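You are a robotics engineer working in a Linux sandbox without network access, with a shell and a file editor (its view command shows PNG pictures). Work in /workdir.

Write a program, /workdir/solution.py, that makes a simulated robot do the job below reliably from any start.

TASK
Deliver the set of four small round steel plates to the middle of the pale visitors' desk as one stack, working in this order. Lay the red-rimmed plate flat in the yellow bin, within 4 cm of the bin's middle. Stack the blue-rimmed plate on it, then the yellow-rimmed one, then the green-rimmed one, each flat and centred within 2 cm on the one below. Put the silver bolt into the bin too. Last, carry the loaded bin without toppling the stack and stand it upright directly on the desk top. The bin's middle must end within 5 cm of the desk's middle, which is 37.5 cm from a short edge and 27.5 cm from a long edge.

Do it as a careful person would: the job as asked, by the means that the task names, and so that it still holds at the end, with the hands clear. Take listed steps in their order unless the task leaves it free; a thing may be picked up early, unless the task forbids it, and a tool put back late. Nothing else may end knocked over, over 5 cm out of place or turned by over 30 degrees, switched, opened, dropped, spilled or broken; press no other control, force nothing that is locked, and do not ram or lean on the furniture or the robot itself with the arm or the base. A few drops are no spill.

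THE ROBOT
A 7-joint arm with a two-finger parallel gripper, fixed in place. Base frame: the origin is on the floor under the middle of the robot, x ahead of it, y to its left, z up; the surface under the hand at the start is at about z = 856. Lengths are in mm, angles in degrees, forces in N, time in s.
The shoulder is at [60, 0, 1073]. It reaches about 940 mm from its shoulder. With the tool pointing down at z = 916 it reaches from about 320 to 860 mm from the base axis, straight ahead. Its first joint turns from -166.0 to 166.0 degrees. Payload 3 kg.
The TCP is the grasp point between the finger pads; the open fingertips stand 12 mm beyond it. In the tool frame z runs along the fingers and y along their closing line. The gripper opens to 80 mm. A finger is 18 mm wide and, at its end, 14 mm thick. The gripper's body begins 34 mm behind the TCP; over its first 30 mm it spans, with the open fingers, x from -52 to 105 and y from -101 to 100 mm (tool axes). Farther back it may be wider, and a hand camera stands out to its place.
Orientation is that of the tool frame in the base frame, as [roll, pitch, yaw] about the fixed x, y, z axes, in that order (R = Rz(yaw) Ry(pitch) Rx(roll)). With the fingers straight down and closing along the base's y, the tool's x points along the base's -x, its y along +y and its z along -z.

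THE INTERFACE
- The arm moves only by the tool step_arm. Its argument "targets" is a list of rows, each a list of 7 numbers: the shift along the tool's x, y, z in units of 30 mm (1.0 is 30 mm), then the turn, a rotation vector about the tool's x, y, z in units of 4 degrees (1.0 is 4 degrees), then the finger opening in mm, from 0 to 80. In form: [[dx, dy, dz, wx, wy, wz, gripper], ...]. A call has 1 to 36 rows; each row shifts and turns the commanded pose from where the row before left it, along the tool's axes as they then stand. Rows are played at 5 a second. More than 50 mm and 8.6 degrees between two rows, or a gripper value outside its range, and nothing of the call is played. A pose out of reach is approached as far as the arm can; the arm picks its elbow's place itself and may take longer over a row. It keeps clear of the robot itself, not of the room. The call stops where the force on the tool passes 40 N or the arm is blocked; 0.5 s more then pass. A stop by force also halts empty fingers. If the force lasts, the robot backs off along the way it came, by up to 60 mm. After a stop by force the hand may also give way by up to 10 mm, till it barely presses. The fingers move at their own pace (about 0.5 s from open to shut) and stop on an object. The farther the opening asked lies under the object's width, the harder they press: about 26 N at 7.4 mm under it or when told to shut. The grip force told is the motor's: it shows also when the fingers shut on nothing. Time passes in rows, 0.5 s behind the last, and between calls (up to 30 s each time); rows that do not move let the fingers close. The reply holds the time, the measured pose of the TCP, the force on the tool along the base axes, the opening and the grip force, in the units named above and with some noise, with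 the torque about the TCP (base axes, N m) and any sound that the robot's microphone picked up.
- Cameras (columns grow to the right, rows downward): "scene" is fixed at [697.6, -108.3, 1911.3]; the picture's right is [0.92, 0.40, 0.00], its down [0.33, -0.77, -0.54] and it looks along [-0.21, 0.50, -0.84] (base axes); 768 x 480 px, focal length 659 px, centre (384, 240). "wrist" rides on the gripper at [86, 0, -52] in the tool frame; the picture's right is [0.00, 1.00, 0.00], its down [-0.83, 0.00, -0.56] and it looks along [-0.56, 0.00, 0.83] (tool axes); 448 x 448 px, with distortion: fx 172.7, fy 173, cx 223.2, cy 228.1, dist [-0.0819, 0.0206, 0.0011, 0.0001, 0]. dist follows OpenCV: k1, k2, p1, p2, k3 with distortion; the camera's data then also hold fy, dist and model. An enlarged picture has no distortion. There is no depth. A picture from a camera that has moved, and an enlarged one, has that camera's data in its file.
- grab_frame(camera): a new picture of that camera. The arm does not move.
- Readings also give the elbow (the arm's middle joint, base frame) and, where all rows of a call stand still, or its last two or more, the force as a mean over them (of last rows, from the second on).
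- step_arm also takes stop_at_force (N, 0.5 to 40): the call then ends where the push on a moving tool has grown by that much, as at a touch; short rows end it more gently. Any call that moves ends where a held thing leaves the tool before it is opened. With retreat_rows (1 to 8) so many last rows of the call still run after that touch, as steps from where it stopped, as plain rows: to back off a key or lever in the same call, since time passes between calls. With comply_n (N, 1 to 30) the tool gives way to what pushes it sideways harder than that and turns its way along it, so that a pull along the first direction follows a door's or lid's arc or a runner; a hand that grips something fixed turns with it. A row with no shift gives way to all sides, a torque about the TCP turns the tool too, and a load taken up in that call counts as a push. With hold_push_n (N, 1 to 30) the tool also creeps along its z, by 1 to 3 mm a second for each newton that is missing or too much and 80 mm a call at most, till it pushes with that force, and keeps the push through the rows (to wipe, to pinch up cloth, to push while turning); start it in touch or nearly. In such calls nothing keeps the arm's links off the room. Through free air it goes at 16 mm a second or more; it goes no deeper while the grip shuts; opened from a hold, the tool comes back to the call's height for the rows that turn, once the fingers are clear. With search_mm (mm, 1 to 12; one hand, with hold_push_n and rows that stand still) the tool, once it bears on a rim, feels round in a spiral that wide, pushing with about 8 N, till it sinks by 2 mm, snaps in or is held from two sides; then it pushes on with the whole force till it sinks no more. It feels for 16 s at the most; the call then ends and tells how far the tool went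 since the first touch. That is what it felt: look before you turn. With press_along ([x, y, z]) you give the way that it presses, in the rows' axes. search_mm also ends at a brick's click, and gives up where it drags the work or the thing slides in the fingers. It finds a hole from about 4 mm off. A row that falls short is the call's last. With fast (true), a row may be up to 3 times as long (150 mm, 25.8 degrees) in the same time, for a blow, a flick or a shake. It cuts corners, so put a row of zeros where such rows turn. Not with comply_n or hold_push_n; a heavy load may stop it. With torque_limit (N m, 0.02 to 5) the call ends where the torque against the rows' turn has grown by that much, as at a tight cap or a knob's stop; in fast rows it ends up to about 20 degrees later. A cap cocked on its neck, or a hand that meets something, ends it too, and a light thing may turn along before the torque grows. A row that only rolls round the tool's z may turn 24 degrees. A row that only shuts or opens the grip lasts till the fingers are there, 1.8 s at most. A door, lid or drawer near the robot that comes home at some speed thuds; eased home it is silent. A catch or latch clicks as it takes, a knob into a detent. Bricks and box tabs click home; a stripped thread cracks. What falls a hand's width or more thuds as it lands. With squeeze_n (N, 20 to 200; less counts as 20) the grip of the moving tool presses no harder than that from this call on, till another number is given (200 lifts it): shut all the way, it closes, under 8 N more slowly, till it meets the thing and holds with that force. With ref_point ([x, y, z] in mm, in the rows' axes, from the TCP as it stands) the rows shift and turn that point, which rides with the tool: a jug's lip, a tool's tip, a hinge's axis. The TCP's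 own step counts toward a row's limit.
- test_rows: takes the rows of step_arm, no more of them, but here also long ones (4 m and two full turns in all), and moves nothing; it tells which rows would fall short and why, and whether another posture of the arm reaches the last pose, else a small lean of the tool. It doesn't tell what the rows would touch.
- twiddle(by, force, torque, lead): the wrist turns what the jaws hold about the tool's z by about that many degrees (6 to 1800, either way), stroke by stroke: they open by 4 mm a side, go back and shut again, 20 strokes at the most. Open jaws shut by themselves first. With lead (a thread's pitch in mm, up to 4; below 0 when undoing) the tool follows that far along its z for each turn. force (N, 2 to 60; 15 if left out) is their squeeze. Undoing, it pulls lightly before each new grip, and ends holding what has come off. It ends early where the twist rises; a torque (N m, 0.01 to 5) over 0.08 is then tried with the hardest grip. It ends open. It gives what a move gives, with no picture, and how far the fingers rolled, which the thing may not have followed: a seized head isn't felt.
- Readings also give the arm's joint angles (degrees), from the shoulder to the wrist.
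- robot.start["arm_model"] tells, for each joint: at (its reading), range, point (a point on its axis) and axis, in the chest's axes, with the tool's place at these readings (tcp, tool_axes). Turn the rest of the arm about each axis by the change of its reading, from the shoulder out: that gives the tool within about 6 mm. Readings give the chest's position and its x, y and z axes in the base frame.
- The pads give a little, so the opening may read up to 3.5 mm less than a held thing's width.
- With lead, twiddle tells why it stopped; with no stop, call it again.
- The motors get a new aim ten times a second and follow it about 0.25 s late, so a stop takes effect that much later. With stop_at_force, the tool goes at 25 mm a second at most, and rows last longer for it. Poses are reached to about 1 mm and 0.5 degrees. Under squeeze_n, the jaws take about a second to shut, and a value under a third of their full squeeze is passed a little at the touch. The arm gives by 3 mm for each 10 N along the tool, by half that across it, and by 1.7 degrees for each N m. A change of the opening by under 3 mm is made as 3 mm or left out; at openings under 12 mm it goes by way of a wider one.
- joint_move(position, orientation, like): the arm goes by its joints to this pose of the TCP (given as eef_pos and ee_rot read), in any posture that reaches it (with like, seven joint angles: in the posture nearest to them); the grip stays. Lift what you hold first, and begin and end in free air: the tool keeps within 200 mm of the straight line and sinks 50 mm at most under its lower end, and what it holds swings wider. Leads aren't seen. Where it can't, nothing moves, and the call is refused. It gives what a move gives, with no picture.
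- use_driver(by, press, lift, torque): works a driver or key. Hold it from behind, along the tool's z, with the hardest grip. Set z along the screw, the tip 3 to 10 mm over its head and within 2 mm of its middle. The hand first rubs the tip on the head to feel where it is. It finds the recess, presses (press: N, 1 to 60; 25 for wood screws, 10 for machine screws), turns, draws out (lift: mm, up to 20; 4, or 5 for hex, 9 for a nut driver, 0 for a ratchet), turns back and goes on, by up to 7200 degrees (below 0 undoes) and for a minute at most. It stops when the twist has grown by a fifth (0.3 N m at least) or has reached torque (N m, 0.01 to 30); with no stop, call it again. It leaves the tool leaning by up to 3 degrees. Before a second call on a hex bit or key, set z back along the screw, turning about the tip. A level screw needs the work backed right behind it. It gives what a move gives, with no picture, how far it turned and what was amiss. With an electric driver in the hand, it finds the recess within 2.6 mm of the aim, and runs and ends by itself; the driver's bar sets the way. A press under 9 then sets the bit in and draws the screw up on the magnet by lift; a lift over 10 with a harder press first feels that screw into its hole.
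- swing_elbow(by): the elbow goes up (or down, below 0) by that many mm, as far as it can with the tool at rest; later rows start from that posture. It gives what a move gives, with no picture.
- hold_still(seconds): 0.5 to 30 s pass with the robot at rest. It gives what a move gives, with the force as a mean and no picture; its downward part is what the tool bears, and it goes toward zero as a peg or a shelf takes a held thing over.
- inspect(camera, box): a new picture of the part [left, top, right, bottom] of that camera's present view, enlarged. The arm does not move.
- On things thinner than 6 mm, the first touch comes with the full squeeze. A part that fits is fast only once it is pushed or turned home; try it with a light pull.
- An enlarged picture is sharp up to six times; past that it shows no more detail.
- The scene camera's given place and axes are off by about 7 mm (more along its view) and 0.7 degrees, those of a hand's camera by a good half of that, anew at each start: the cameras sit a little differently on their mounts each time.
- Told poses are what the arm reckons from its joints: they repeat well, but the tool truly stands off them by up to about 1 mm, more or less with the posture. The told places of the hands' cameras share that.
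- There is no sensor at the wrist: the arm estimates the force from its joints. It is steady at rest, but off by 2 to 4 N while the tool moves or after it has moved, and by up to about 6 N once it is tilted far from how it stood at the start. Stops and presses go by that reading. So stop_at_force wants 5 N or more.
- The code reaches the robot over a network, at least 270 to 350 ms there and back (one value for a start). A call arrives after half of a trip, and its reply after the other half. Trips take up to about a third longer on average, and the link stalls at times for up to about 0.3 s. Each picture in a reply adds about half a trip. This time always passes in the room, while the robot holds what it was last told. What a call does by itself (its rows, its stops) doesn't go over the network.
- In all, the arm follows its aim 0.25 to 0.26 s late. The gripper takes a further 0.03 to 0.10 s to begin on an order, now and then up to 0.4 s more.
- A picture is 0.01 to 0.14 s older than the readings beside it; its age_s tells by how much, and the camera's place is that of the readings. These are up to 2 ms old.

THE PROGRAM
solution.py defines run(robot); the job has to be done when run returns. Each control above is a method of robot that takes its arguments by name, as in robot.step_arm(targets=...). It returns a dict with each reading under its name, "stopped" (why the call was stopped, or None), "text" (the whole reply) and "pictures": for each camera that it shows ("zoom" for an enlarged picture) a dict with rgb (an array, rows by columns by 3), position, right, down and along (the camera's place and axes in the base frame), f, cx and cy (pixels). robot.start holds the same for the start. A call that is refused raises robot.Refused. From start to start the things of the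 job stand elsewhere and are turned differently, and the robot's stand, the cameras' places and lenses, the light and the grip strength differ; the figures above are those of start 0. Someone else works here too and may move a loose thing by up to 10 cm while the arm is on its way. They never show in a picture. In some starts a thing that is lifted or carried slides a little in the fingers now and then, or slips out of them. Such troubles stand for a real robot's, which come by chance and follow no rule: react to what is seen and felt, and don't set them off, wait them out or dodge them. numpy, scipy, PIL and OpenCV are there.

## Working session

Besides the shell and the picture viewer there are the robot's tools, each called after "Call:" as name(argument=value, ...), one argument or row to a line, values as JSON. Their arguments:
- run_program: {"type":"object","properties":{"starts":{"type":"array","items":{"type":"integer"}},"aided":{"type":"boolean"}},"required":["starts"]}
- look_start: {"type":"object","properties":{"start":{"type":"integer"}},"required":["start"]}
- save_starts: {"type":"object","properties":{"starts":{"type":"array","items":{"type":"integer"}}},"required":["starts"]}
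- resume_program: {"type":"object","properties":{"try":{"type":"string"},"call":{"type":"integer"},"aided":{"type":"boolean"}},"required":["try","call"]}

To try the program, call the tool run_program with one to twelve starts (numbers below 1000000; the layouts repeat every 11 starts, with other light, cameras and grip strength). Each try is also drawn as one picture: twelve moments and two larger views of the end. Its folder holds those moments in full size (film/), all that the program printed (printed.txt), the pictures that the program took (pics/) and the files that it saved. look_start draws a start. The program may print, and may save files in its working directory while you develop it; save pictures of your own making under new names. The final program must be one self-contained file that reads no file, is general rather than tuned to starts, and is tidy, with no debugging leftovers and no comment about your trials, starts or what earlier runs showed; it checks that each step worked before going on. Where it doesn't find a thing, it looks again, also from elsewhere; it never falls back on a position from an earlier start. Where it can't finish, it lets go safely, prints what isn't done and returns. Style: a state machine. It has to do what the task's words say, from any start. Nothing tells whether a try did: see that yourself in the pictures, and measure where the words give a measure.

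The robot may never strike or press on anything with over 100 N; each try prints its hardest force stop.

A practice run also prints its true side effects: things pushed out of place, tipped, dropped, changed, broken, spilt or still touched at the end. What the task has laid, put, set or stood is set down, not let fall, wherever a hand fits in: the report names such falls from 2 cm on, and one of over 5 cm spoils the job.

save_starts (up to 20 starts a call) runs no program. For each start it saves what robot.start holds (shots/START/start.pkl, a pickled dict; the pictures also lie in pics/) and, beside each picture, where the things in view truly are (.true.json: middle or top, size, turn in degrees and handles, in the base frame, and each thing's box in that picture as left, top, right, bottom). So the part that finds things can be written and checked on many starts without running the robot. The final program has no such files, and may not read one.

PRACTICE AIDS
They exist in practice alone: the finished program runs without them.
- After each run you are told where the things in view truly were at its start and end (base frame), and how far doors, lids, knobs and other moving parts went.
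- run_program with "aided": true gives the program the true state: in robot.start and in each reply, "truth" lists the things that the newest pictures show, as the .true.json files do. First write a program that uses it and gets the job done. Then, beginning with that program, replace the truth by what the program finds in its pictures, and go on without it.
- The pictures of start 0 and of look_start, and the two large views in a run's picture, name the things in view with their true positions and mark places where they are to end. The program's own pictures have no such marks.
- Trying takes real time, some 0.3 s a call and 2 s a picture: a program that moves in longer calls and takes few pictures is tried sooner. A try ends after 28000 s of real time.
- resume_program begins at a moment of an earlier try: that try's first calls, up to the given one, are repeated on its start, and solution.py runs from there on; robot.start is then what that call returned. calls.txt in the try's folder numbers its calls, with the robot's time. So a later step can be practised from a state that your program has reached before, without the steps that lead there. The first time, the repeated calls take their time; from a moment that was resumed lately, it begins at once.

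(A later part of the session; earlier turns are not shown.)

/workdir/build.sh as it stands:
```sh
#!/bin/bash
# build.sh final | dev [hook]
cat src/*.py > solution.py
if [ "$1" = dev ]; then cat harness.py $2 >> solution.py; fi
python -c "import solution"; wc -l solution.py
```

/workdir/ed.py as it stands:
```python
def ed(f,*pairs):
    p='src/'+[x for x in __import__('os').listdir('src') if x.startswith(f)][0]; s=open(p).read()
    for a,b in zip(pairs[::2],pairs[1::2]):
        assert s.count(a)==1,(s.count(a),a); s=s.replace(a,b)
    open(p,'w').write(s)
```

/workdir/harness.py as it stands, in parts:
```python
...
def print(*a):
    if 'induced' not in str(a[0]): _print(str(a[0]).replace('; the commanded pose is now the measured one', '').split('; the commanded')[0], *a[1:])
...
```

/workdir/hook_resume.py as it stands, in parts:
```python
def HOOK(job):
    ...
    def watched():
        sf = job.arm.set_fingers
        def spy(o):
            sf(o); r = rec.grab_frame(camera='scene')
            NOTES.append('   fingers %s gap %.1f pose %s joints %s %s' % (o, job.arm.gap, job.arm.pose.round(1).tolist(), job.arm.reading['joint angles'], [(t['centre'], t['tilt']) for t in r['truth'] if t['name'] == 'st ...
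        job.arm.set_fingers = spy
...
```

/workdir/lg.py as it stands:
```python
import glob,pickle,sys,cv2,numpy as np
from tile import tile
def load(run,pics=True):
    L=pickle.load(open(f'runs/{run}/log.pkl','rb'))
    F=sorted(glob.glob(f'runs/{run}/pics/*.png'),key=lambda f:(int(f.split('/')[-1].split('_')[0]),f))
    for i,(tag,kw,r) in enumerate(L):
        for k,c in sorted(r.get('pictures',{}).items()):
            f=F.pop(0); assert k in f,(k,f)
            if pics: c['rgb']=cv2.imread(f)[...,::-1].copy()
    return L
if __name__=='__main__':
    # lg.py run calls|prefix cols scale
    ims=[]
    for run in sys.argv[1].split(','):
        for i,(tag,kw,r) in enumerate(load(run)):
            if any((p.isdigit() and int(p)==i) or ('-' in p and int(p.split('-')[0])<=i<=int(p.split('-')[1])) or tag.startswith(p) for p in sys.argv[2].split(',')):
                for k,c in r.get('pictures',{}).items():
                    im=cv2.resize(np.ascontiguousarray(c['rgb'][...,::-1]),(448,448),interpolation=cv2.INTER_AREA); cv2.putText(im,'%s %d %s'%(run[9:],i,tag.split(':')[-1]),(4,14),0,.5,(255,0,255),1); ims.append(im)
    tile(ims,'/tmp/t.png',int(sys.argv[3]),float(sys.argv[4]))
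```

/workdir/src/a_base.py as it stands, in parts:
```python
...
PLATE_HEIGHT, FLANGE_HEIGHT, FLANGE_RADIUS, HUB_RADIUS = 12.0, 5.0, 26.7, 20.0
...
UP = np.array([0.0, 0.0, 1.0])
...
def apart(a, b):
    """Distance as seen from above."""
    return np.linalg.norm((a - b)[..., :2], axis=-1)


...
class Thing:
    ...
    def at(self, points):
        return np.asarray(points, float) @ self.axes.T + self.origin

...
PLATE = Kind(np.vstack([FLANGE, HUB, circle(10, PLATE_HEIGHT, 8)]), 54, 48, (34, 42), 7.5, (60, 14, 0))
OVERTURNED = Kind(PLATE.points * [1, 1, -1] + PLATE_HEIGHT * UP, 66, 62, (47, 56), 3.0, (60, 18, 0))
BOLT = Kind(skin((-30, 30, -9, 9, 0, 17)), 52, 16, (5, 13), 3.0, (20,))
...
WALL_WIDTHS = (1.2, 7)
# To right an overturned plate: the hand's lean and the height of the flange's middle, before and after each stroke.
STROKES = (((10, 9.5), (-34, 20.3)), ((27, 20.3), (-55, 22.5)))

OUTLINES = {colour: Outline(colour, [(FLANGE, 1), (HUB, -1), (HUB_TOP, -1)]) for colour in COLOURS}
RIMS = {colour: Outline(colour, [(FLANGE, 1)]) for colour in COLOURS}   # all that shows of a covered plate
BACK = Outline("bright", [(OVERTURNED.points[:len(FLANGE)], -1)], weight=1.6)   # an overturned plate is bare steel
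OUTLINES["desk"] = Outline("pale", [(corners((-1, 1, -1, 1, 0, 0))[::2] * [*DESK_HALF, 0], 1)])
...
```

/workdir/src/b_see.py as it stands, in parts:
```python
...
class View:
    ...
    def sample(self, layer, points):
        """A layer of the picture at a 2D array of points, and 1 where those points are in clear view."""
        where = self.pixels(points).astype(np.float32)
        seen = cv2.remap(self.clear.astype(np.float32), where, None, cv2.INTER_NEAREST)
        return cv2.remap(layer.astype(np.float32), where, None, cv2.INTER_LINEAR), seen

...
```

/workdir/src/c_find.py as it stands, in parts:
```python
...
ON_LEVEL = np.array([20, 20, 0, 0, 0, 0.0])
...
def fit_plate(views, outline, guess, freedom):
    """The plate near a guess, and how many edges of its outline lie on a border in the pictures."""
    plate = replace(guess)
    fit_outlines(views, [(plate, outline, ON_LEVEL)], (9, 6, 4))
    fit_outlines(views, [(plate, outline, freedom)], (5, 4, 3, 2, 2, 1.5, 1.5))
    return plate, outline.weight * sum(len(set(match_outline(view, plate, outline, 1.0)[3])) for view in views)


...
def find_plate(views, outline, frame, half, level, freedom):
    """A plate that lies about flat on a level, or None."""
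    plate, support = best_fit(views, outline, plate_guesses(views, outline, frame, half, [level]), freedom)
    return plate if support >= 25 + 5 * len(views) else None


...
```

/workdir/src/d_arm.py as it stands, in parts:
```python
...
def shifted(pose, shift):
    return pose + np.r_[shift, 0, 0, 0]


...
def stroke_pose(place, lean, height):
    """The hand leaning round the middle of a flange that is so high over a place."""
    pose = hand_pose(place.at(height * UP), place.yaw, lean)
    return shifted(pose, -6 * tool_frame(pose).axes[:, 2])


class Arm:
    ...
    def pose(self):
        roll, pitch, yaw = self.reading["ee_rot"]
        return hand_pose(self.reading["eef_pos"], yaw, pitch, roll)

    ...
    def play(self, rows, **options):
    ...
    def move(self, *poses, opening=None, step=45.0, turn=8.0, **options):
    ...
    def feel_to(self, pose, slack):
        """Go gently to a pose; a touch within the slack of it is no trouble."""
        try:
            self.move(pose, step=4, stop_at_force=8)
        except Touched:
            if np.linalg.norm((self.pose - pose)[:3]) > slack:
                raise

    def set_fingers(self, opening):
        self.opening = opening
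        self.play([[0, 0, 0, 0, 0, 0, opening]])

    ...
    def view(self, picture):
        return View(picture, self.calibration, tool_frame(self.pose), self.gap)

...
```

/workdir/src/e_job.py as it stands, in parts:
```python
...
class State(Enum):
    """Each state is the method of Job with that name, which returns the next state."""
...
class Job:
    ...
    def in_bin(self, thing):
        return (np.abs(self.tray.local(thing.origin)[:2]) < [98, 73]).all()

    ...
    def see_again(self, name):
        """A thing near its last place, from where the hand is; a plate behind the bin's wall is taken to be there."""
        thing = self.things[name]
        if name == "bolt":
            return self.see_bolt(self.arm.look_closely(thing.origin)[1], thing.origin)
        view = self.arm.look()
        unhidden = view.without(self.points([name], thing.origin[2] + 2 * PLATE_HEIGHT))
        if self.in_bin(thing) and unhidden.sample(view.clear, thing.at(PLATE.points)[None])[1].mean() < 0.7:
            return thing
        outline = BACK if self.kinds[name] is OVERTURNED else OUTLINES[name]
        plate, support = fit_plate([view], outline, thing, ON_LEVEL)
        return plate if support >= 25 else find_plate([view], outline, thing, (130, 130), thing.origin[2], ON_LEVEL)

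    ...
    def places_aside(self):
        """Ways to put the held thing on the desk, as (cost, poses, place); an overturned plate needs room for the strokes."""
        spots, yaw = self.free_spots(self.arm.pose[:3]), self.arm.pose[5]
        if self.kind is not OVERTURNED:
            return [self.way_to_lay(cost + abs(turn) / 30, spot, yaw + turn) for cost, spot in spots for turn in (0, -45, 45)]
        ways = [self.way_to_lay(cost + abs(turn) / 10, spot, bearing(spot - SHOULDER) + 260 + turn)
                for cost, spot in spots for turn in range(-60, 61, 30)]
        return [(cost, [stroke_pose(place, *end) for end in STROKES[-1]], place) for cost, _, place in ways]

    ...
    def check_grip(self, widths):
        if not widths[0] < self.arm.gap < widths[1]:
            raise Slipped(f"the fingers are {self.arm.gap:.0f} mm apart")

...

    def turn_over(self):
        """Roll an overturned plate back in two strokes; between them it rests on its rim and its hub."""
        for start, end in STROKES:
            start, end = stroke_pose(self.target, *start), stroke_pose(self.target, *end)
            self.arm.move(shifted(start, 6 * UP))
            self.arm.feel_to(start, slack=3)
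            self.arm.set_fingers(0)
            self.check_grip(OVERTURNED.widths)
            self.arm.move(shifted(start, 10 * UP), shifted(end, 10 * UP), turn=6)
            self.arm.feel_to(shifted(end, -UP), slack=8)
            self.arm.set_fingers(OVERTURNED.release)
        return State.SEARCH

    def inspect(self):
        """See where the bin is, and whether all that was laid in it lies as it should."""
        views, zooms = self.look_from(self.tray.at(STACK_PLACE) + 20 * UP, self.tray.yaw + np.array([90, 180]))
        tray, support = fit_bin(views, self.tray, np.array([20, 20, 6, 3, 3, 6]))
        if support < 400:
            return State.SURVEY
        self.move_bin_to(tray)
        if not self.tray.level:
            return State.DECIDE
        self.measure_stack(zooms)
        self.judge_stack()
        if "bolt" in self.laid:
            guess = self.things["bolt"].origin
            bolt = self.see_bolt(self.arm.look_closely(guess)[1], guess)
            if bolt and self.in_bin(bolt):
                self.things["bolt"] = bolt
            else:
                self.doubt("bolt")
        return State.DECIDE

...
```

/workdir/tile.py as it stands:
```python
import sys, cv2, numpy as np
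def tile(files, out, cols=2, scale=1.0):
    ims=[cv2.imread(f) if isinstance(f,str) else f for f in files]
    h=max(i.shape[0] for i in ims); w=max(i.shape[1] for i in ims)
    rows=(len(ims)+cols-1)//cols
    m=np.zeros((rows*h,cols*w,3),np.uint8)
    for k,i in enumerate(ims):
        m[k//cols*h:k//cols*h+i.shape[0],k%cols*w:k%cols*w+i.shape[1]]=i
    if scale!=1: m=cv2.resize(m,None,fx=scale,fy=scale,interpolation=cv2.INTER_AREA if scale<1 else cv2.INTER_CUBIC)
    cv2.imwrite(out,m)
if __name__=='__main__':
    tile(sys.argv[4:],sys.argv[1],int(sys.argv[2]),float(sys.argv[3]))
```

```bash
cd /workdir; grep -A14 "call 95 search" runs/021_start16/notes.txt | grep "bright" | cut -c1-120;  grep -m3 -A5 "approach red" runs/021_start16/notes.txt | cut -c1-120 | tail -16;  python lg.py 021_start16 68-73,104-126 5 0.55
```

```text
    best_fit ('bright', 3, ([530.9, 423.9, 854.5], 1, 6.6), 155.20000000000002)
    fit_leaning_plate ('bright', 3, ([530.8, 423.7, 855.6], 1, 1.8), 152.0)
    best_fit ('bright', 3, ([537.2, 639.1, 853.7], 0, 2.2), 75.2)
    fit_leaning_plate ('bright', 3, ([537.8, 640.4, 852.5], 0, 2.8), 81.60000000000001)
    best_fit ('bright', 3, ([433.6, 348.1, 856.6], 6, 48.5), 24.0)
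    fit_leaning_plate ('bright', 3, ([435.4, 349.0, 857.6], 11, 45.1), 22.400000000000002)
    best_fit ('bright', 3, ([530.6, 423.8, 856.1], 1, 6.4), 108.80000000000001)
    fit_leaning_plate ('bright', 3, ([530.6, 423.8, 856.1], 1, 6.4), 108.80000000000001)
    fit_leaning_plate ('red', 3, ([257.5, 695.6, 852.8], -1, 47.9), 24.0)
    best_fit ('red', 3, ([289.4, 635.7, 881.8], 0, 47.5), 26.0)
--
 192.4 call 68 approach red pose [620, 242, 1057, 180, 0, 226] gap 80.1
 202.2 call 74 grip red pose [639, 272, 912, 180, 0, 136] gap 66.1
 206.5 call 76 carry red pose [638, 272, 894, 180, 0, 136] gap 49.8
 216.7 call 77 set_down red pose [495, 441, 880, 180, 0, 335] gap 49.8
 219.6 call 79 turn_over red pose [496, 439, 871, 180, 0, 336] gap 61.6
   fingers 0 gap 49.8 pose [496.5, 438.6, 871.1, 180.0, 10.0, 334.9] joints [23.8, 30.6, 20.8, 108.8, -1.7, 46.1, -111.3
--
 295.3 call 120 approach red pose [621, 241, 1056, 180, 0, 227] gap 79.8
    best_fit ('bright', 1, ([547.9, 517.0, 856.0], 0, 0.0), 8.0)
  TROUBLE it isn't where it was at [531, 424, 1056, 180, 0, 136]
 300.0 call 122 recover red pose [531, 424, 1056, 180, 0, 136] gap 79.8
 300.0 call 122 search red pose [531, 424, 1056, 180, 0, 136] gap 79.8
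    best_fit ('red', 3, ([260.3, 641.0, 903.6], -24, 64.4), 19.0)Traceback (most recent call last):
  File "/workdir/lg.py", line 15, in <module>
    for i,(tag,kw,r) in enumerate(load(run)):
                                  ~~~~^^^^^
  File "/workdir/lg.py", line 8, in load
    f=F.pop(0); assert k in f,(k,f)
                       ^^^^^^
AssertionError: ('scene', 'runs/021_start16/pics/041_wrist.png')
```

View /tmp/t.png

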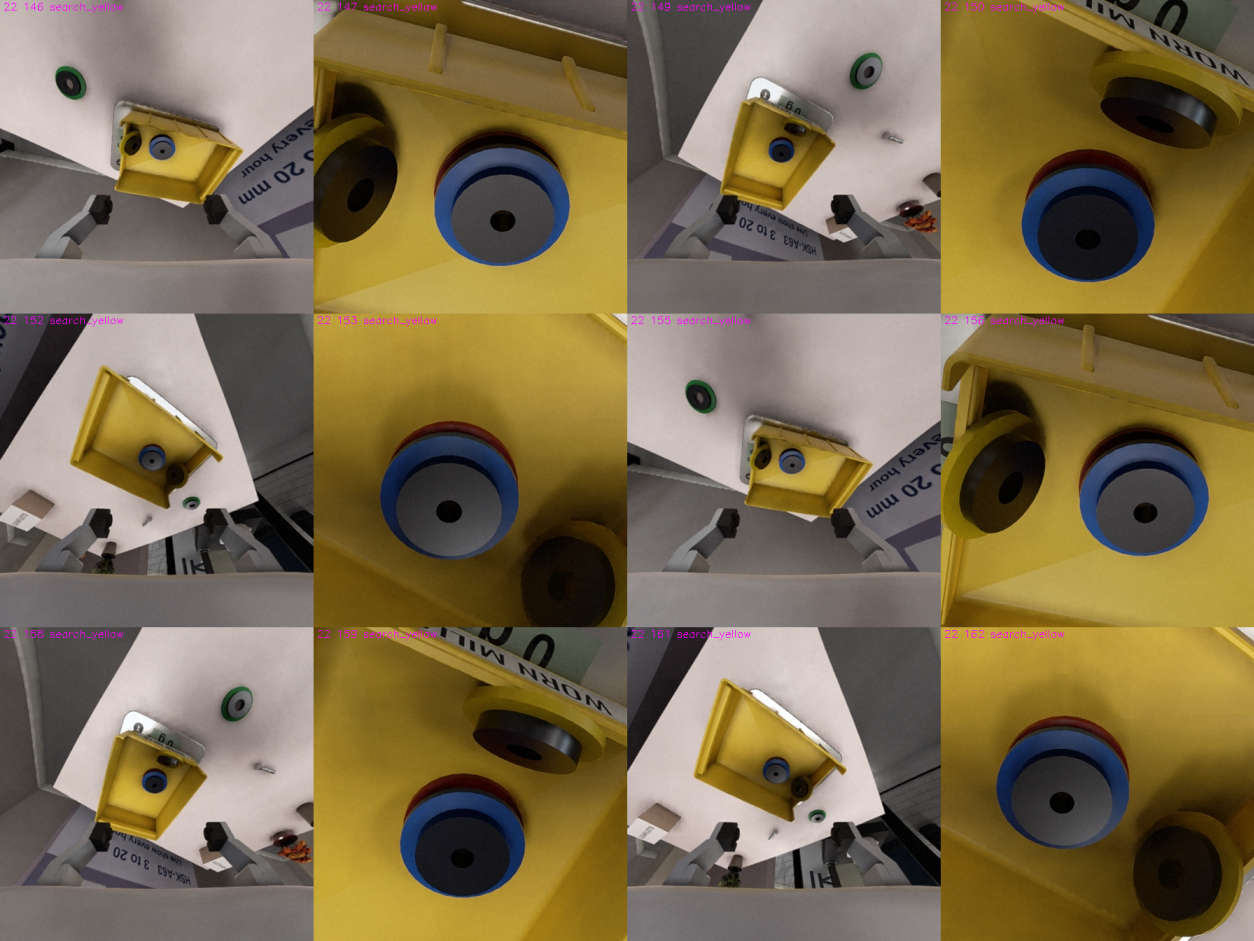

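```bash
cd /workdir; python - <<'EOF'
s=open('lg.py').read()
s=s.replace("""    for i,(tag,kw,r) in enumerate(L):
        for k""","""    if L[0][2].get('time',0)>1: L[0][2].pop('pictures',None); F=F[-sum(len(r.get('pictures',{})) for _,_,r in L):]
    for i,(tag,kw,r) in enumerate(L):
        for k""",1)
open('lg.py','w').write(s)
EOF
python lg.py 021_start16 68-73,104-121 5 0.55
```

```text
(no output)
```

View /tmp/t.png

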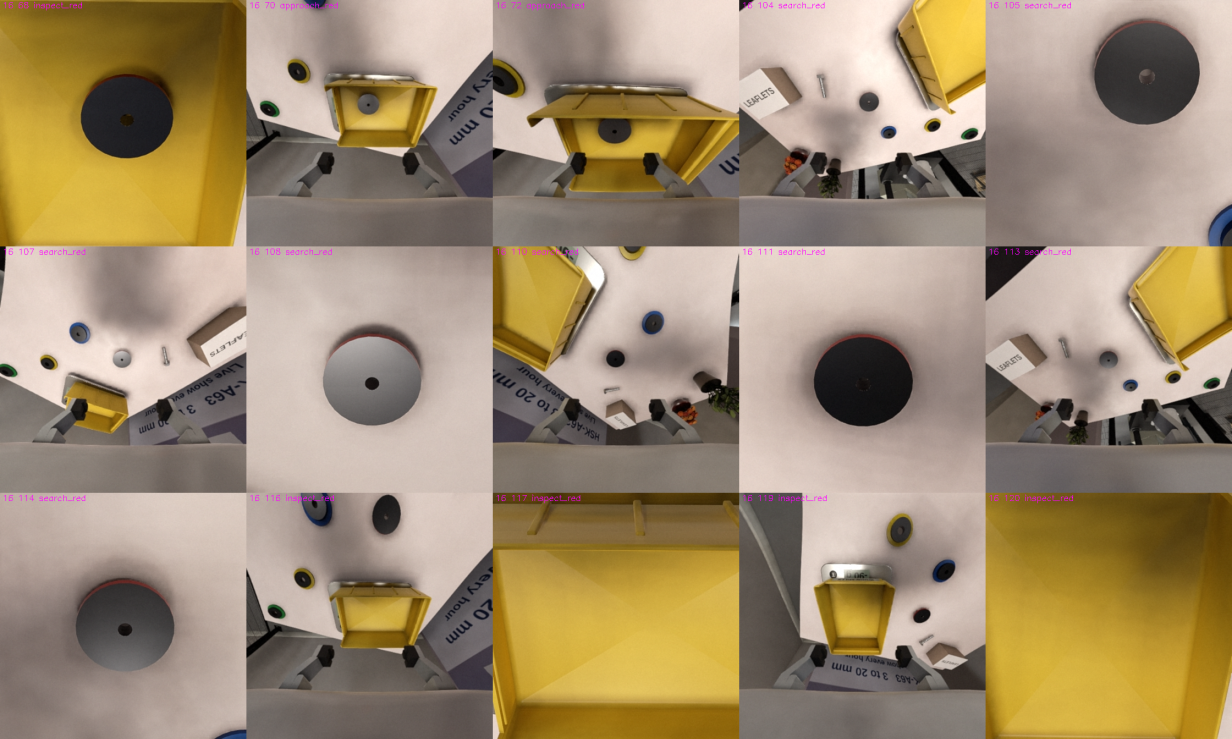

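```bash
cd /workdir; cat > /tmp/e5.py <<'EOF'
from ed import ed
ed('a','''# To right an overturned plate: the hand's lean and the height of the flange's middle, before and after each stroke.
STROKES = (((10, 9.5), (-34, 20.3)), ((27, 20.3), (-55, 22.5)))
''','''# To right an overturned plate: the hand's lean and the height of the flange's middle, lying and then standing.
STROKE = ((27, PLATE_HEIGHT - FLANGE_HEIGHT / 2), (-60, FLANGE_RADIUS))
''', 'weight=1.6', 'weight=1.5', '(47, 56), 3.0, (60, 18, 0))', '(47, 56), 3.0, (20,))')
s=open('src/e_job.py').read()
a=s.index('    def turn_over'); b=s.index('    def inspect')
s=s[:a]+'''    def turn_over(self):
        """Stand an overturned plate on its rim, and draw it over that, so that it turns on between the fingers."""
        lying, standing = (stroke_pose(self.target, *end) for end in STROKE)
        self.arm.move(shifted(lying, 6 * UP))
        self.arm.feel_to(lying, slack=3)
        self.arm.set_fingers(0)
        self.check_grip(OVERTURNED.widths)
        self.arm.move(shifted(lying, 10 * UP), shifted(standing, 8 * UP), turn=6)
        self.arm.feel_to(shifted(standing, -4 * UP), slack=12)
        rim = shifted(self.arm.pose, -(FLANGE_RADIUS + 2.5) * UP)
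        self.arm.move(*[shifted(rim, FLANGE_RADIUS * self.target.axes @ [-np.sin(angle), 0, np.cos(angle)])
                        for angle in np.radians(range(0, 41, 5))])
        self.arm.set_fingers(OVERTURNED.release)
        return State.SEARCH

'''+s[b:]
open('src/e_job.py','w').write(s)
ed('e','for end in STROKES[-1]]','for end in STROKE]','room for the strokes','room to be turned',
'''        """A thing near its last place, from where the hand is; a plate behind the bin's wall is taken to be there."""
        thing = self.things[name]
''','''        """A thing near its last place, from where the hand is; a plate that one view can't tell is taken to be there."""
        thing = self.things[name]
''',
'''        if self.in_bin(thing) and unhidden.sample(view.clear, thing.at(PLATE.points)[None])[1].mean() < 0.7:
            return thing
        outline = BACK if self.kinds[name] is OVERTURNED else OUTLINES[name]
        plate, support = fit_plate([view], outline, thing, ON_LEVEL)
        return plate if support >= 25 else find_plate([view], outline, thing,''','''        hidden = self.in_bin(thing) and unhidden.sample(view.clear, thing.at(PLATE.points)[None])[1].mean() < 0.7
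        if hidden or self.kinds[name] is OVERTURNED:
            return thing
        plate, support = fit_plate([view], OUTLINES[name], thing, ON_LEVEL)
        return plate if support >= 25 else find_plate([view], OUTLINES[name], thing,''')
s=open('hook_resume.py').read()
s=s.replace("""            sf(o); r =""","""            if o: say(o)
            sf(o); say(o)
        def say(o):
            r =""").replace("job.arm.reading['joint angles']","job.arm.reading['force']")
s+='''    job.MOST_VISITS = 4
'''
open('hook_resume.py','w').write(s)
EOF
PYTHONPATH=. python /tmp/e5.py; ./build.sh dev hook_resume.py
```

```text
1444 solution.py
```

Call:
resume_program(
  try="019_start16",
  call=31,
  aided=true,
)

```text
start 16: the program ran to its end; ended at 405 s after 165 calls; force stops 0; side effects: stop disc tipped; picture: runs/022_start16/film.png
truly, at the start (base frame, mm): stop disc middle [404.0, 520.0, 862.0], turned -50.0 degrees; mill bin top [669.0, 269.0, 879.0], turned -45.0 degrees; stop disc middle [427.0, 340.0, 862.0], turned -24.0 degrees; stop disc middle [470.0, 196.0, 862.0], turned 34.0 degrees; stop disc middle [447.0, 30.0, 862.0], turned 128.0 degrees; bolt middle [561.0, 545.0, 865.0], turned -177.0 degrees; worn end mill bin middle [669.0, 269.0, 910.0], turned -45.0 degrees; visitor counter top [501.0, 413.0, 856.0], turned -64.0 degrees
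truly, at the end (base frame, mm): stop disc middle [531.0, 426.0, 862.0], turned -157.0 degrees; mill bin top [671.0, 271.0, 878.0], turned -44.0 degrees; stop disc middle [427.0, 340.0, 862.0], turned -24.0 degrees; stop disc middle [470.0, 196.0, 862.0], turned 34.0 degrees; stop disc middle [447.0, 30.0, 862.0], turned 128.0 degrees; bolt middle [561.0, 545.0, 865.0], turned -177.0 degrees; worn end mill bin middle [671.0, 271.0, 909.0], turned -44.0 degrees; visitor counter top [501.0, 413.0, 856.0], turned -64.0 degrees; potted plant middle [242.0, 531.0, 933.0], turned -45.0 degrees; leaflet box middle [540.0, 674.0, 886.0], turned -64.0 degrees; bench scale middle [656.0, 256.0, 865.0], turned -45.0 degrees; bench scale tare button middle [634.0, 156.0, 875.0], slid to -0.0 (shut 0.0, open 2.0)
truly, parts that move: bench scale tare button slides from 0 (shut) to 2 (open) mm: -0 at the start, -0 to -0 on the way, -0 at the end
turn_over (red): the arm fell short of its aim
recover (red): the arm fell short of its aim
turn_over (red): stopped in row 16: the arm was blocked (hand on something outside)
turn_over (red): stopped in row 16: the arm was blocked
Not done: the red-rimmed plate isn't stacked; the blue-rimmed plate isn't stacked; the yellow-rimmed plate isn't stacked; the green-rimmed plate isn't stacked; the bolt isn't in the bin; the bin doesn't stand at the desk's middle
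405 s ?red ~red ?red _red turn_overred ?red _red turn_overred ?red _red turn_overred give_upred
```

```bash
cd /workdir; grep -A5 "turn_over" runs/022_start16/notes.txt | cut -c1-220 | head -40
```

```text
 216.2 call 76 turn_over red pose [496, 440, 871, 180, 0, 335] gap 62.4
   fingers 0 gap 49.6 pose [498.3, 438.3, 871.4, 179.9, 27.1, 335.1] joints [0.6, 2.0, 3.0] [([495.0, 439.0, 862.0], 180)]
  TROUBLE the arm fell short of its aim at [479, 448, 886, 181, -61, 334]
 230.0 call 83 recover red pose [479, 448, 886, 181, -61, 334] gap 49.6
  TROUBLE the arm fell short of its aim at [478, 450, 1047, 180, -60, 336]
 234.2 call 85 recover red pose [478, 450, 1047, 180, -60, 336] gap 61.6
--
 306.1 call 118 turn_over red pose [495, 440, 871, 180, 0, 336] gap 62.2
   fingers 0 gap 53.2 pose [498.2, 438.2, 871.4, 179.8, 27.3, 334.9] joints [0.7, 1.3, -1.1] [([496.0, 439.0, 862.0], 180)]
  TROUBLE stopped in row 16: the arm was blocked (hand on something outside); the commanded pose is now the measured one at [492, 443, 895, 182, -58, 334]
 315.7 call 123 recover red pose [492, 443, 895, 182, -58, 334] gap 53.2
 319.1 call 125 search red pose [492, 443, 1055, 181, -58, 334] gap 65.0
    best_fit ('red', 3, ([297.4, 627.1, 895.4], -10, 15.0), 15.0)
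--
 392.1 call 158 turn_over red pose [496, 440, 870, 180, 0, 336] gap 62.2
   fingers 0 gap 53.2 pose [498.8, 438.2, 871.2, 180.1, 26.8, 335.0] joints [-0.2, 1.9, 2.4] [([497.0, 438.0, 862.0], 180)]
  TROUBLE stopped in row 16: the arm was blocked; the commanded pose is now the measured one at [491, 442, 893, 180, -58, 335]
 401.9 call 163 recover red pose [491, 442, 893, 180, -58, 335] gap 53.2
 405.1 call 165 give_up red pose [491, 442, 1056, 180, -58, 335] gap 65.2
```

```bash
cd /workdir; python - <<'EOF'
from lg import load
import cv2
from tile import tile
L=load('022_start16')
for i in list(range(77,86))+list(range(119,125)):
    t,kw,r=L[i]
    if 'eef_pos' in r: print(i,t[:22],len(kw.get('targets',[])),r['eef_pos'],r['ee_rot'],r['force'],r['joint angles'],r['elbow'],r['stopped'])
print(L[83][2]['text'][:300]); print(L[123][2]['text'][:400])
EOF
ls runs/022_start16/film
```

```text
77 step_arm:turn_over_red 4 [497.5, 438.2, 877.5] [-179.7, 26.8, -24.2] [-1.2, 2.7, 0.7] [13.8, 36.3, 28.8, 101.8, 8.8, 57.8, -121.7] [289.1, 97.1, 1284.9] None
78 step_arm:turn_over_red 2 [498.7, 438.7, 871.4] [179.9, 27.0, -25.0] [-0.3, 2.7, 1.8] [14.1, 37.2, 28.5, 101.4, 8.7, 57.6, -121.2] [292.0, 99.0, 1281.0] None
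79 step_arm:turn_over_red 1 [498.3, 438.3, 871.4] [179.9, 27.1, -24.9] [0.6, 2.0, 3.0] [14.0, 37.2, 28.6, 101.5, 8.7, 57.6, -121.3] [292.0, 97.9, 1280.9] None
81 step_arm:turn_over_red 16 [490.9, 442.2, 893.5] [-179.7, -60.0, -25.1] [1.2, -1.4, -2.3] [61.7, 29.4, -3.2, 113.3, -74.0, 61.8, -42.9] [172.0, 198.0, 1307.9] None
82 step_arm:turn_over_red 3 [489.8, 442.0, 885.7] [-179.8, -59.9, -25.1] [0.3, -0.9, 0.5] [61.6, 30.2, -3.1, 113.1, -74.2, 61.5, -42.2] [173.0, 199.9, 1305.0] stopped in row 3: the force on the tool changed by as much as was asked; the commanded pose now lies on the row's line, as far along as the tool got
83 step_arm:turn_over_red 9 [478.6, 448.4, 885.6] [-178.7, -60.8, -26.3] [7.9, -2.1, 18.2] [62.8, 30.6, -2.6, 112.9, -74.0, 63.3, -40.8] [168.9, 203.9, 1303.0] None
84 step_arm:recover_red 1 [478.1, 448.5, 885.6] [-178.7, -60.8, -26.3] [1.9, 0.5, -1.2] [62.8, 30.5, -2.6, 113.0, -74.0, 63.3, -40.7] [169.0, 204.0, 1304.0] None
85 step_arm:recover_red 6 [478.2, 450.3, 1046.9] [179.7, -59.8, -24.5] [1.2, 0.0, -0.7] [61.4, 13.9, -0.2, 113.6, -67.1, 69.3, -58.0] [134.9, 137.1, 1360.2] None
119 step_arm:turn_over_red 4 [497.5, 438.8, 876.5] [179.8, 26.8, -24.7] [-0.6, 1.1, -1.2] [18.0, 35.4, 24.1, 101.4, 12.0, 58.5, -123.2] [281.8, 107.9, 1287.0] None
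120 step_arm:turn_over_red 2 [498.4, 438.3, 871.4] [179.9, 27.3, -24.8] [0.5, 1.2, -0.6] [17.8, 36.2, 24.2, 101.2, 12.2, 58.3, -123.6] [285.1, 108.0, 1284.1] None
121 step_arm:turn_over_red 1 [498.2, 438.2, 871.4] [179.8, 27.3, -25.1] [0.7, 1.3, -1.1] [17.7, 36.0, 24.2, 101.4, 12.3, 58.1, -123.4] [284.7, 107.0, 1283.9] None
123 step_arm:turn_over_red 16 [491.9, 443.1, 894.9] [-178.3, -58.2, -26.1] [0.5, 0.3, -0.4] [67.4, 29.1, -10.3, 113.8, -70.8, 57.2, -44.1] [160.0, 200.9, 1310.1] stopped in row 16: the arm was blocked (hand on something outside); the commanded pose is now the measured one
124 step_arm:recover_red 1 [491.4, 442.8, 895.4] [-178.0, -58.3, -26.4] [0.4, -0.1, 0.4] [67.5, 28.9, -10.3, 113.9, -70.9, 57.2, -43.8] [159.0, 200.9, 1310.0] None
time: 230.0
eef_pos: [478.6, 448.4, 885.6]
ee_rot: [-178.7, -60.8, -26.3]
force: [7.9, -2.1, 18.2]
torque: [-0.31, -0.18, -0.25]
finger_gap: 49.6
grasp_force: 41.0
joint angles: [62.8, 30.6, -2.6, 112.9, -74.0, 63.3, -40.8]
elbow: [168.9, 203.9, 1303.0]
joints allow a turn about the tool's z of: [16
time: 315.7
eef_pos: [491.9, 443.1, 894.9]
ee_rot: [-178.3, -58.2, -26.1]
force: [0.5, 0.3, -0.4]
torque: [-0.05, 0.17, -0.06]
finger_gap: 53.2
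grasp_force: 41.4
joint angles: [67.4, 29.1, -10.3, 113.8, -70.8, 57.2, -44.1]
elbow: [160.0, 200.9, 1310.1]
joints allow a turn about the tool's z of: [160.0, -160.0]
the wrist leant on something, up to 10 N
chest position: [-0.0, -0.2, 1073.1]
chest axes
00_57s.png
01_78s.png
02_95s.png
03_118s.png
04_146s.png
05_179s.png
06_201s.png
07_234s.png
08_279s.png
09_311s.png
10_369s.png
11_405s.png
```

View /workdir/runs/022_start16/film.png

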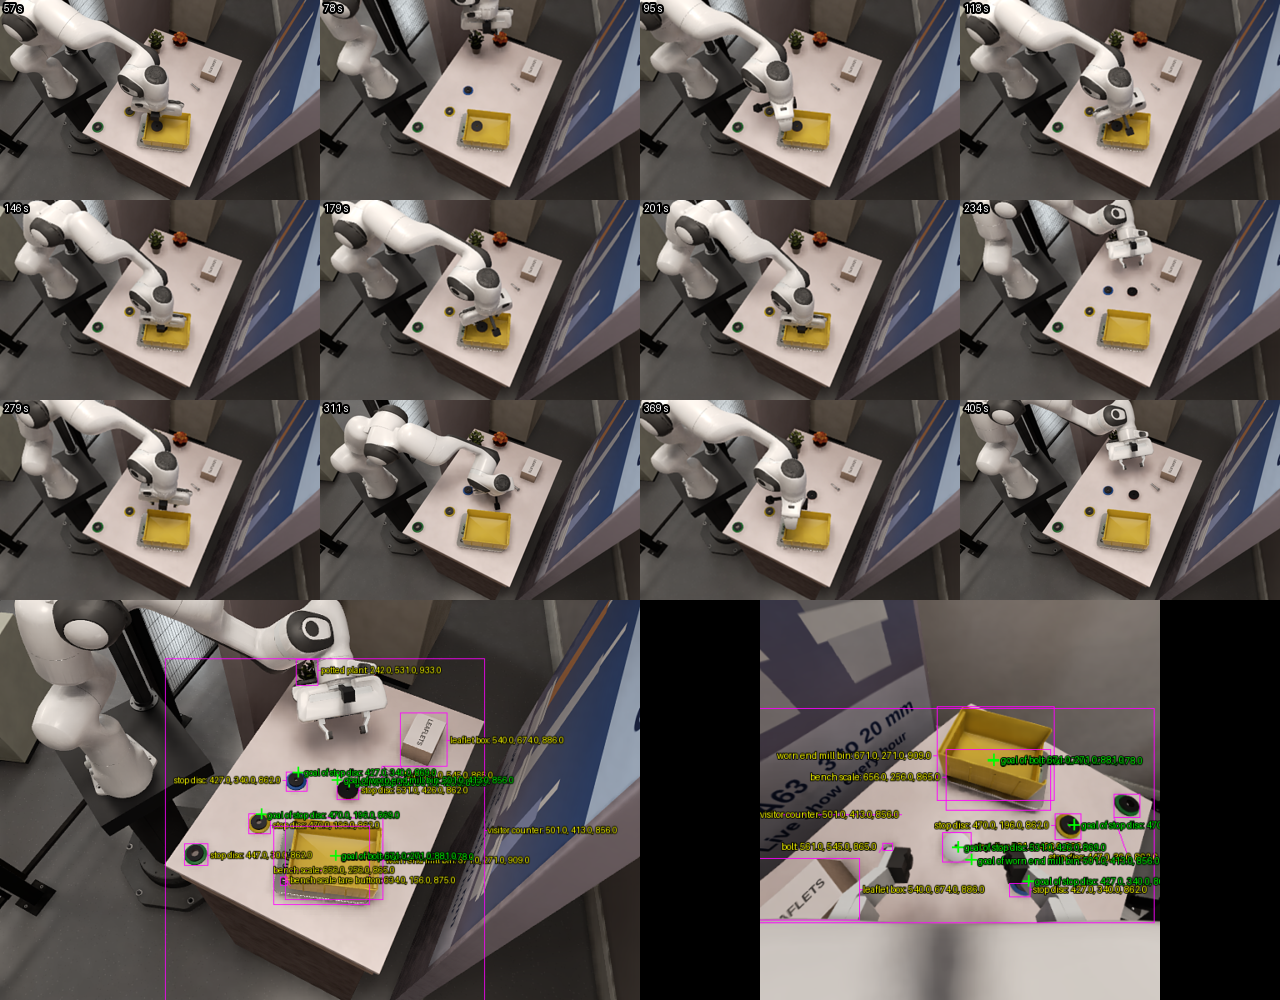

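```bash
cd /workdir; python - <<'EOF'
from ed import ed
ed('d','(apart(self.points, pose[:3]) < 200)','(apart(self.points, tool.at(-160 * UP)) < 220)')
EOF
./build.sh dev hook_resume.py
```

```text
1444 solution.py
```

Call:
resume_program(
  try="019_start16",
  call=31,
  aided=true,
)

```text
start 16: the program ran to its end; ended at 413 s after 175 calls; force stops 0; side effects: none; picture: runs/023_start16/film.png
truly, at the start (base frame, mm): stop disc middle [404.0, 520.0, 862.0], turned -50.0 degrees; mill bin top [669.0, 269.0, 879.0], turned -45.0 degrees; stop disc middle [427.0, 340.0, 862.0], turned -24.0 degrees; stop disc middle [470.0, 196.0, 862.0], turned 34.0 degrees; stop disc middle [447.0, 30.0, 862.0], turned 128.0 degrees; bolt middle [561.0, 545.0, 865.0], turned -177.0 degrees; worn end mill bin middle [669.0, 269.0, 910.0], turned -45.0 degrees; visitor counter top [501.0, 413.0, 856.0], turned -64.0 degrees
truly, at the end (base frame, mm): stop disc middle [645.0, 266.0, 884.0], turned 67.0 degrees; mill bin top [671.0, 271.0, 878.0], turned -44.0 degrees; stop disc middle [427.0, 340.0, 862.0], turned -24.0 degrees; stop disc middle [470.0, 196.0, 862.0], turned 34.0 degrees; stop disc middle [447.0, 30.0, 862.0], turned 128.0 degrees; bolt middle [561.0, 545.0, 865.0], turned -177.0 degrees; worn end mill bin middle [671.0, 271.0, 909.0], turned -44.0 degrees; bench scale middle [656.0, 256.0, 865.0], turned -45.0 degrees; bench scale tare button middle [634.0, 156.0, 875.0], slid to -0.0 (shut 0.0, open 2.0)
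truly, parts that move: bench scale tare button slides from 0 (shut) to 2 (open) mm: -0 at the start, -0 to -0 on the way, -0 at the end
turn_over (red): the arm fell short of its aim
Not done: the blue-rimmed plate isn't stacked; the yellow-rimmed plate isn't stacked; the green-rimmed plate isn't stacked; the bolt isn't in the bin; the bin doesn't stand at the desk's middle
413 s ?red ~red ?red _red turn_overred ?red _red turn_overred ?red _red give_upred
```

```bash
cd /workdir; grep -A4 "turn_over" runs/023_start16/notes.txt | cut -c1-220 | head -40
```

```text
 216.3 call 76 turn_over red pose [396, 250, 872, 180, 0, 297] gap 62.4
   fingers 0 gap 49.6 pose [396.6, 247.0, 871.3, 179.9, 26.9, 296.3] joints [-0.3, 2.7, -1.7] [([395.0, 249.0, 862.0], 180)]
  TROUBLE the arm fell short of its aim at [387, 268, 884, 181, -61, 296]
 230.5 call 83 recover red pose [387, 268, 884, 181, -61, 296] gap 49.6
 234.3 call 85 search red pose [386, 267, 1049, 180, -60, 296] gap 61.6
--
 324.6 call 128 turn_over red pose [395, 250, 871, 180, 0, 297] gap 62.2
   fingers 0 gap 53.2 pose [396.6, 247.1, 871.5, 180.0, 26.8, 296.4] joints [-0.1, 1.5, 1.2] [([396.0, 249.0, 862.0], 180)]
   fingers 62 gap 52.9 pose [384.3, 271.2, 879.6, 179.7, -60.2, 297.1] joints [-1.4, 1.5, 6.9] [([388.0, 263.0, 880.0], 47)]
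   fingers 62 gap 61.9 pose [384.3, 271.2, 879.4, 179.5, -60.1, 297.2] joints [0.6, -0.3, 0.1] [([385.0, 271.0, 862.0], 0)]
 340.8 call 138 search red pose [384, 271, 879, 180, -60, 297] gap 61.9
```

```bash
cd /workdir; python - <<'EOF'
from ed import ed
ed('d','''    def set_fingers(self, opening):
        self.opening = opening
        self.play([[0, 0, 0, 0, 0, 0, opening]])''','''    def set_fingers(self, opening, squeeze=200):
        self.opening = opening
        self.play([[0, 0, 0, 0, 0, 0, opening]], squeeze_n=squeeze)''')
ed('e','''        self.arm.set_fingers(0)
        self.check_grip(OVERTURNED.widths)''','''        self.arm.set_fingers(0, squeeze=20)
        self.check_grip(OVERTURNED.widths)''')
s=open('hook_resume.py').read().replace("def spy(o):","def spy(o, **k):").replace("sf(o); say","sf(o, **k); say").replace("    job.MOST_VISITS = 4\n","    job.MOST_VISITS = 8\n")
open('hook_resume.py','w').write(s)
EOF
./build.sh dev hook_resume.py
```

```text
1444 solution.py
```

Call:
resume_program(
  try="019_start21",
  call=306,
  aided=true,
)

```text
start 21: the program ran to its end; ended at 773 s after 93 calls; force stops 0; side effects: stop disc tipped; picture: runs/024_start21/film.png
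truly, at the start (base frame, mm): stop disc middle [356.0, 632.0, 862.0], turned 59.0 degrees; mill bin top [672.0, 337.0, 879.0], turned -45.0 degrees; stop disc middle [479.0, 391.0, 862.0], turned -97.0 degrees; stop disc middle [407.0, 175.0, 862.0], turned 128.0 degrees; stop disc middle [509.0, 198.0, 862.0], turned -51.0 degrees; bolt middle [417.0, 525.0, 865.0], turned 79.0 degrees; worn end mill bin middle [672.0, 337.0, 910.0], turned -45.0 degrees; visitor counter top [501.0, 484.0, 856.0], turned -64.0 degrees; bench scale tare button middle [637.0, 224.0, 875.0], slid to 0.2 (shut 0.0, open 2.0); bench scale middle [659.0, 324.0, 865.0], turned -45.0 degrees
truly, at the end (base frame, mm): stop disc middle [564.0, 215.0, 881.0], turned -176.0 degrees; mill bin top [539.0, 184.0, 871.0], turned -78.0 degrees; stop disc middle [563.0, 215.0, 893.0], turned -137.0 degrees; stop disc middle [561.0, 218.0, 905.0], turned 76.0 degrees; stop disc middle [472.0, 167.0, 871.0], turned -11.0 degrees; bolt middle [417.0, 525.0, 865.0], turned 79.0 degrees; worn end mill bin middle [537.0, 182.0, 902.0], turned -78.0 degrees; visitor counter top [501.0, 484.0, 856.0], turned -64.0 degrees; bench scale tare button middle [636.0, 224.0, 874.0], slid to 0.5 (shut 0.0, open 2.0); bench scale middle [659.0, 324.0, 865.0], turned -45.0 degrees
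truly, parts that move: bench scale tare button slides from 0 (shut) to 2 (open) mm: 0.2 at the start, -0 to 1.7 on the way, 0.5 at the end
set_down (green): stopped in row 4: the force on the tool changed by as much as was asked
set_down (green): stopped in row 5: the force on the tool changed by as much as was asked
set_down (green): stopped in row 5: the force on the tool changed by as much as was asked
set_down (green): stopped in row 5: the force on the tool changed by as much as was asked
set_down (green): stopped in row 5: the force on the tool changed by as much as was asked
set_down (green): stopped in row 5: the force on the tool changed by as much as was asked
set_down (green): stopped in row 5: the force on the tool changed by as much as was asked
set_down (green): stopped in row 5: the force on the tool changed by as much as was asked
Not done: the green-rimmed plate isn't stacked; the bolt isn't in the bin; the bin doesn't stand at the desk's middle
773 s ?gre ~gre ?gre _gre _gre _gre _gre _gre _gre _gre _gre give_upgre
```

Call:
resume_program(
  try="019_start22",
  call=144,
  aided=true,
)

```text
start 22: the program ran to its end; ended at 1257 s after 525 calls; force stops 0; side effects: stop disc tipped; picture: runs/025_start22/film.png
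truly, at the start (base frame, mm): stop disc middle [349.0, 530.0, 862.0], turned -151.0 degrees; mill bin top [709.0, 371.0, 879.0], turned -45.0 degrees; stop disc middle [515.0, 582.0, 862.0], turned -4.0 degrees; stop disc middle [413.0, 246.0, 862.0], turned -5.0 degrees; stop disc middle [496.0, 282.0, 862.0], turned 147.0 degrees; bolt middle [431.0, 438.0, 865.0], turned 142.0 degrees; worn end mill bin middle [709.0, 371.0, 910.0], turned -45.0 degrees; visitor counter top [537.0, 519.0, 856.0], turned -64.0 degrees; potted plant middle [282.0, 633.0, 933.0], turned -45.0 degrees
truly, at the end (base frame, mm): stop disc middle [683.0, 366.0, 884.0], turned 68.0 degrees; mill bin top [709.0, 372.0, 878.0], turned -44.0 degrees; stop disc middle [684.0, 367.0, 896.0], turned -4.0 degrees; stop disc middle [641.0, 325.0, 903.0], turned -22.0 degrees; stop disc middle [496.0, 282.0, 862.0], turned 147.0 degrees; bolt middle [431.0, 438.0, 865.0], turned 142.0 degrees; worn end mill bin middle [709.0, 372.0, 909.0], turned -44.0 degrees; visitor counter top [537.0, 519.0, 856.0], turned -64.0 degrees; leaflet box middle [575.0, 780.0, 886.0], turned -64.0 degrees; potted plant middle [282.0, 633.0, 933.0], turned -45.0 degrees; bowl of dried flowers middle [325.0, 771.0, 911.0], turned -45.0 degrees; bench scale middle [696.0, 358.0, 865.0], turned -45.0 degrees; bench scale tare button middle [674.0, 258.0, 875.0], slid to -0.0 (shut 0.0, open 2.0)
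truly, parts that move: bench scale tare button slides from 0 (shut) to 2 (open) mm: 0.2 at the start, -0 to 1.4 on the way, -0 at the end
Not done: the yellow-rimmed plate isn't stacked; the green-rimmed plate isn't stacked; the bolt isn't in the bin; the bin doesn't stand at the desk's middle
1256 s ?yel ?yel ?yel ?yel ?yel ?yel ?yel ?yel give_upyel
```

Call:
resume_program(
  try="018_start15",
  call=31,
  aided=true,
)

```text
start 15: the program ran to its end; ended at 427 s after 208 calls; force stops 0; side effects: none; picture: runs/026_start15/film.png
truly, at the start (base frame, mm): stop disc middle [535.0, 456.0, 862.0], turned -110.0 degrees; mill bin top [669.0, 294.0, 879.0], turned -45.0 degrees; stop disc middle [470.0, 333.0, 862.0], turned 100.0 degrees; stop disc middle [351.0, 348.0, 862.0], turned 3.0 degrees; stop disc middle [470.0, 172.0, 862.0], turned -94.0 degrees; bolt middle [684.0, 489.0, 865.0], turned 77.0 degrees; worn end mill bin middle [669.0, 295.0, 910.0], turned -45.0 degrees; visitor counter top [501.0, 484.0, 856.0], turned -64.0 degrees; potted plant middle [242.0, 556.0, 933.0], turned -45.0 degrees
truly, at the end (base frame, mm): stop disc middle [478.0, 479.0, 866.0], turned -113.0 degrees; mill bin top [505.0, 484.0, 860.0], turned -45.0 degrees; stop disc middle [477.0, 478.0, 878.0], turned 100.0 degrees; stop disc middle [477.0, 478.0, 890.0], turned 3.0 degrees; stop disc middle [475.0, 478.0, 902.0], turned -95.0 degrees; bolt middle [483.0, 421.0, 869.0], turned 133.0 degrees; worn end mill bin middle [505.0, 484.0, 891.0], turned -45.0 degrees; visitor counter top [501.0, 484.0, 856.0], turned -64.0 degrees; potted plant middle [242.0, 556.0, 933.0], turned -45.0 degrees; bowl of dried flowers middle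 [286.0, 694.0, 911.0], turned -45.0 degrees; bench scale middle [656.0, 281.0, 865.0], turned -45.0 degrees; leaflet box middle [540.0, 745.0, 886.0], turned -64.0 degrees; bench scale tare button middle [634.0, 182.0, 875.0], slid to -0.0 (shut 0.0, open 2.0)
truly, parts that move: bench scale tare button slides from 0 (shut) to 2 (open) mm: 0.2 at the start, -0 to 0.2 on the way, -0 at the end
Done: the loaded bin stands at the desk's middle.
424 s ?red _red _red _blu _yel _gre ?bol ?bol _bol _bol
```

```bash
cd /workdir; grep -v "best_fit\|fit_bin\|('green'" runs/024_start21/notes.txt | cut -c1-120 | sed -n 5,34p; echo; grep "fit_leaning\|search" runs/025_start22/notes.txt | head -14 | cut -c1-100; python lg.py 025_start22 23-32 6 0.55; cp /tmp/t.png /tmp/t2.png; python lg.py 024_start21 23-32,52-75 6 0.5
```

```text
 590.0 call 14 search green pose [399, 495, 1057, 180, 0, 236] gap 79.5
    fit_leaning_plate ('bright', 3, ([609.7, 302.9, 878.1], -1, 12.4), 90.0)
    fit_leaning_plate ('bright', 3, ([772.0, 457.8, 919.7], -7, 60.6), 46.5)
    fit_leaning_plate ('bright', 3, ([450.6, 62.6, 889.3], -16, 56.9), 36.0)
    fit_leaning_plate ('bright', 3, ([610.0, 303.3, 877.8], 0, 0.2), 115.5)
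 621.5 call 32 inspect green pose [645, 296, 1056, 180, 0, 349] gap 79.5
 635.5 call 39 decide green pose [623, 306, 1056, 180, 0, 226] gap 79.5
 635.5 call 39 approach green pose [623, 306, 1056, 180, 0, 226] gap 79.5
 635.5 call 39 drag green pose [623, 306, 1056, 180, 0, 226] gap 79.5
 675.1 call 44 search green pose [626, 281, 930, 195, 0, 136] gap 0.0
    fit_leaning_plate ('bright', 3, ([635.4, 279.7, 876.8], 0, 1.1), 118.5)
    fit_leaning_plate ('bright', 3, ([757.9, 517.4, 897.9], 2, 57.3), 64.5)
    fit_leaning_plate ('bright', 3, ([793.5, 422.0, 922.4], -21, 48.1), 52.5)
    fit_leaning_plate ('bright', 3, ([635.2, 279.8, 877.5], 0, 1.7), 126.0)
 705.6 call 63 inspect green pose [669, 271, 1056, 180, 0, 346] gap 80.0
 717.8 call 69 decide green pose [622, 307, 1056, 180, 0, 226] gap 80.0
 717.8 call 69 approach green pose [622, 307, 1056, 180, 0, 226] gap 80.0
 728.1 call 72 grip green pose [635, 280, 914, 180, 0, 305] gap 66.0
 735.8 call 74 carry green pose [635, 280, 894, 181, 0, 306] gap 53.2
 740.3 call 75 set_down green pose [469, 164, 887, 181, 0, 281] gap 53.0
  TROUBLE stopped in row 4: the force on the tool changed by as much as was asked; the commanded pose now lies on the ro
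 742.1 call 76 recover green pose [468, 163, 880, 182, 0, 281] gap 53.2
 742.1 call 76 carry green pose [468, 163, 880, 182, 0, 281] gap 53.2
 743.9 call 77 set_down green pose [470, 162, 890, 180, 0, 282] gap 53.0
  TROUBLE stopped in row 5: the force on the tool changed by as much as was asked; the commanded pose now lies on the ro
 745.8 call 78 recover green pose [470, 162, 880, 181, 0, 282] gap 53.5
 745.8 call 78 carry green pose [470, 162, 880, 181, 0, 282] gap 53.5
 747.6 call 79 set_down green pose [470, 162, 890, 179, 0, 281] gap 53.2
  TROUBLE stopped in row 5: the force on the tool changed by as much as was asked; the commanded pose now lies on the ro
 749.6 call 80 recover green pose [469, 161, 880, 182, 0, 282] gap 53.2

 265.0 call 14 search yellow pose [410, 413, 1056, 180, 0, 230] gap 79.8
    fit_leaning_plate ('yellow', 3, ([660.0, 378.5, 872.4], 38, 59.0), 31.0)
    fit_leaning_plate ('yellow', 3, ([676.5, 369.6, 887.8], 4, 33.7), 26.0)
    fit_leaning_plate ('yellow', 3, ([663.7, 274.2, 888.1], -28, 73.8), 36.0)
    fit_leaning_plate ('bright', 3, ([681.5, 366.1, 883.3], 4, 15.1), 42.0)
    fit_leaning_plate ('bright', 3, ([497.0, 290.8, 846.7], 0, 39.4), 46.5)
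    fit_leaning_plate ('bright', 3, ([776.6, 467.2, 929.3], -3, 26.9), 61.5)
    fit_leaning_plate ('bright', 3, ([808.3, 452.3, 915.4], 3, 47.2), 51.0)
    fit_leaning_plate ('yellow', 4, ([600.3, 318.1, 890.7], -7, 21.2), 43.0)
    fit_leaning_plate ('yellow', 4, ([683.9, 243.3, 903.5], 8, 54.0), 46.0)
    fit_leaning_plate ('yellow', 4, ([637.2, 319.8, 895.7], -12, 47.2), 69.0)
    fit_leaning_plate ('yellow', 3, ([634.3, 322.3, 892.4], -11, 50.4), 69.0)
    fit_leaning_plate ('yellow', 3, ([681.1, 235.8, 916.4], -7, 60.9), 27.0)
    fit_leaning_plate ('yellow', 3, ([607.1, 320.0, 885.3], -12, 41.0), 35.0)
```

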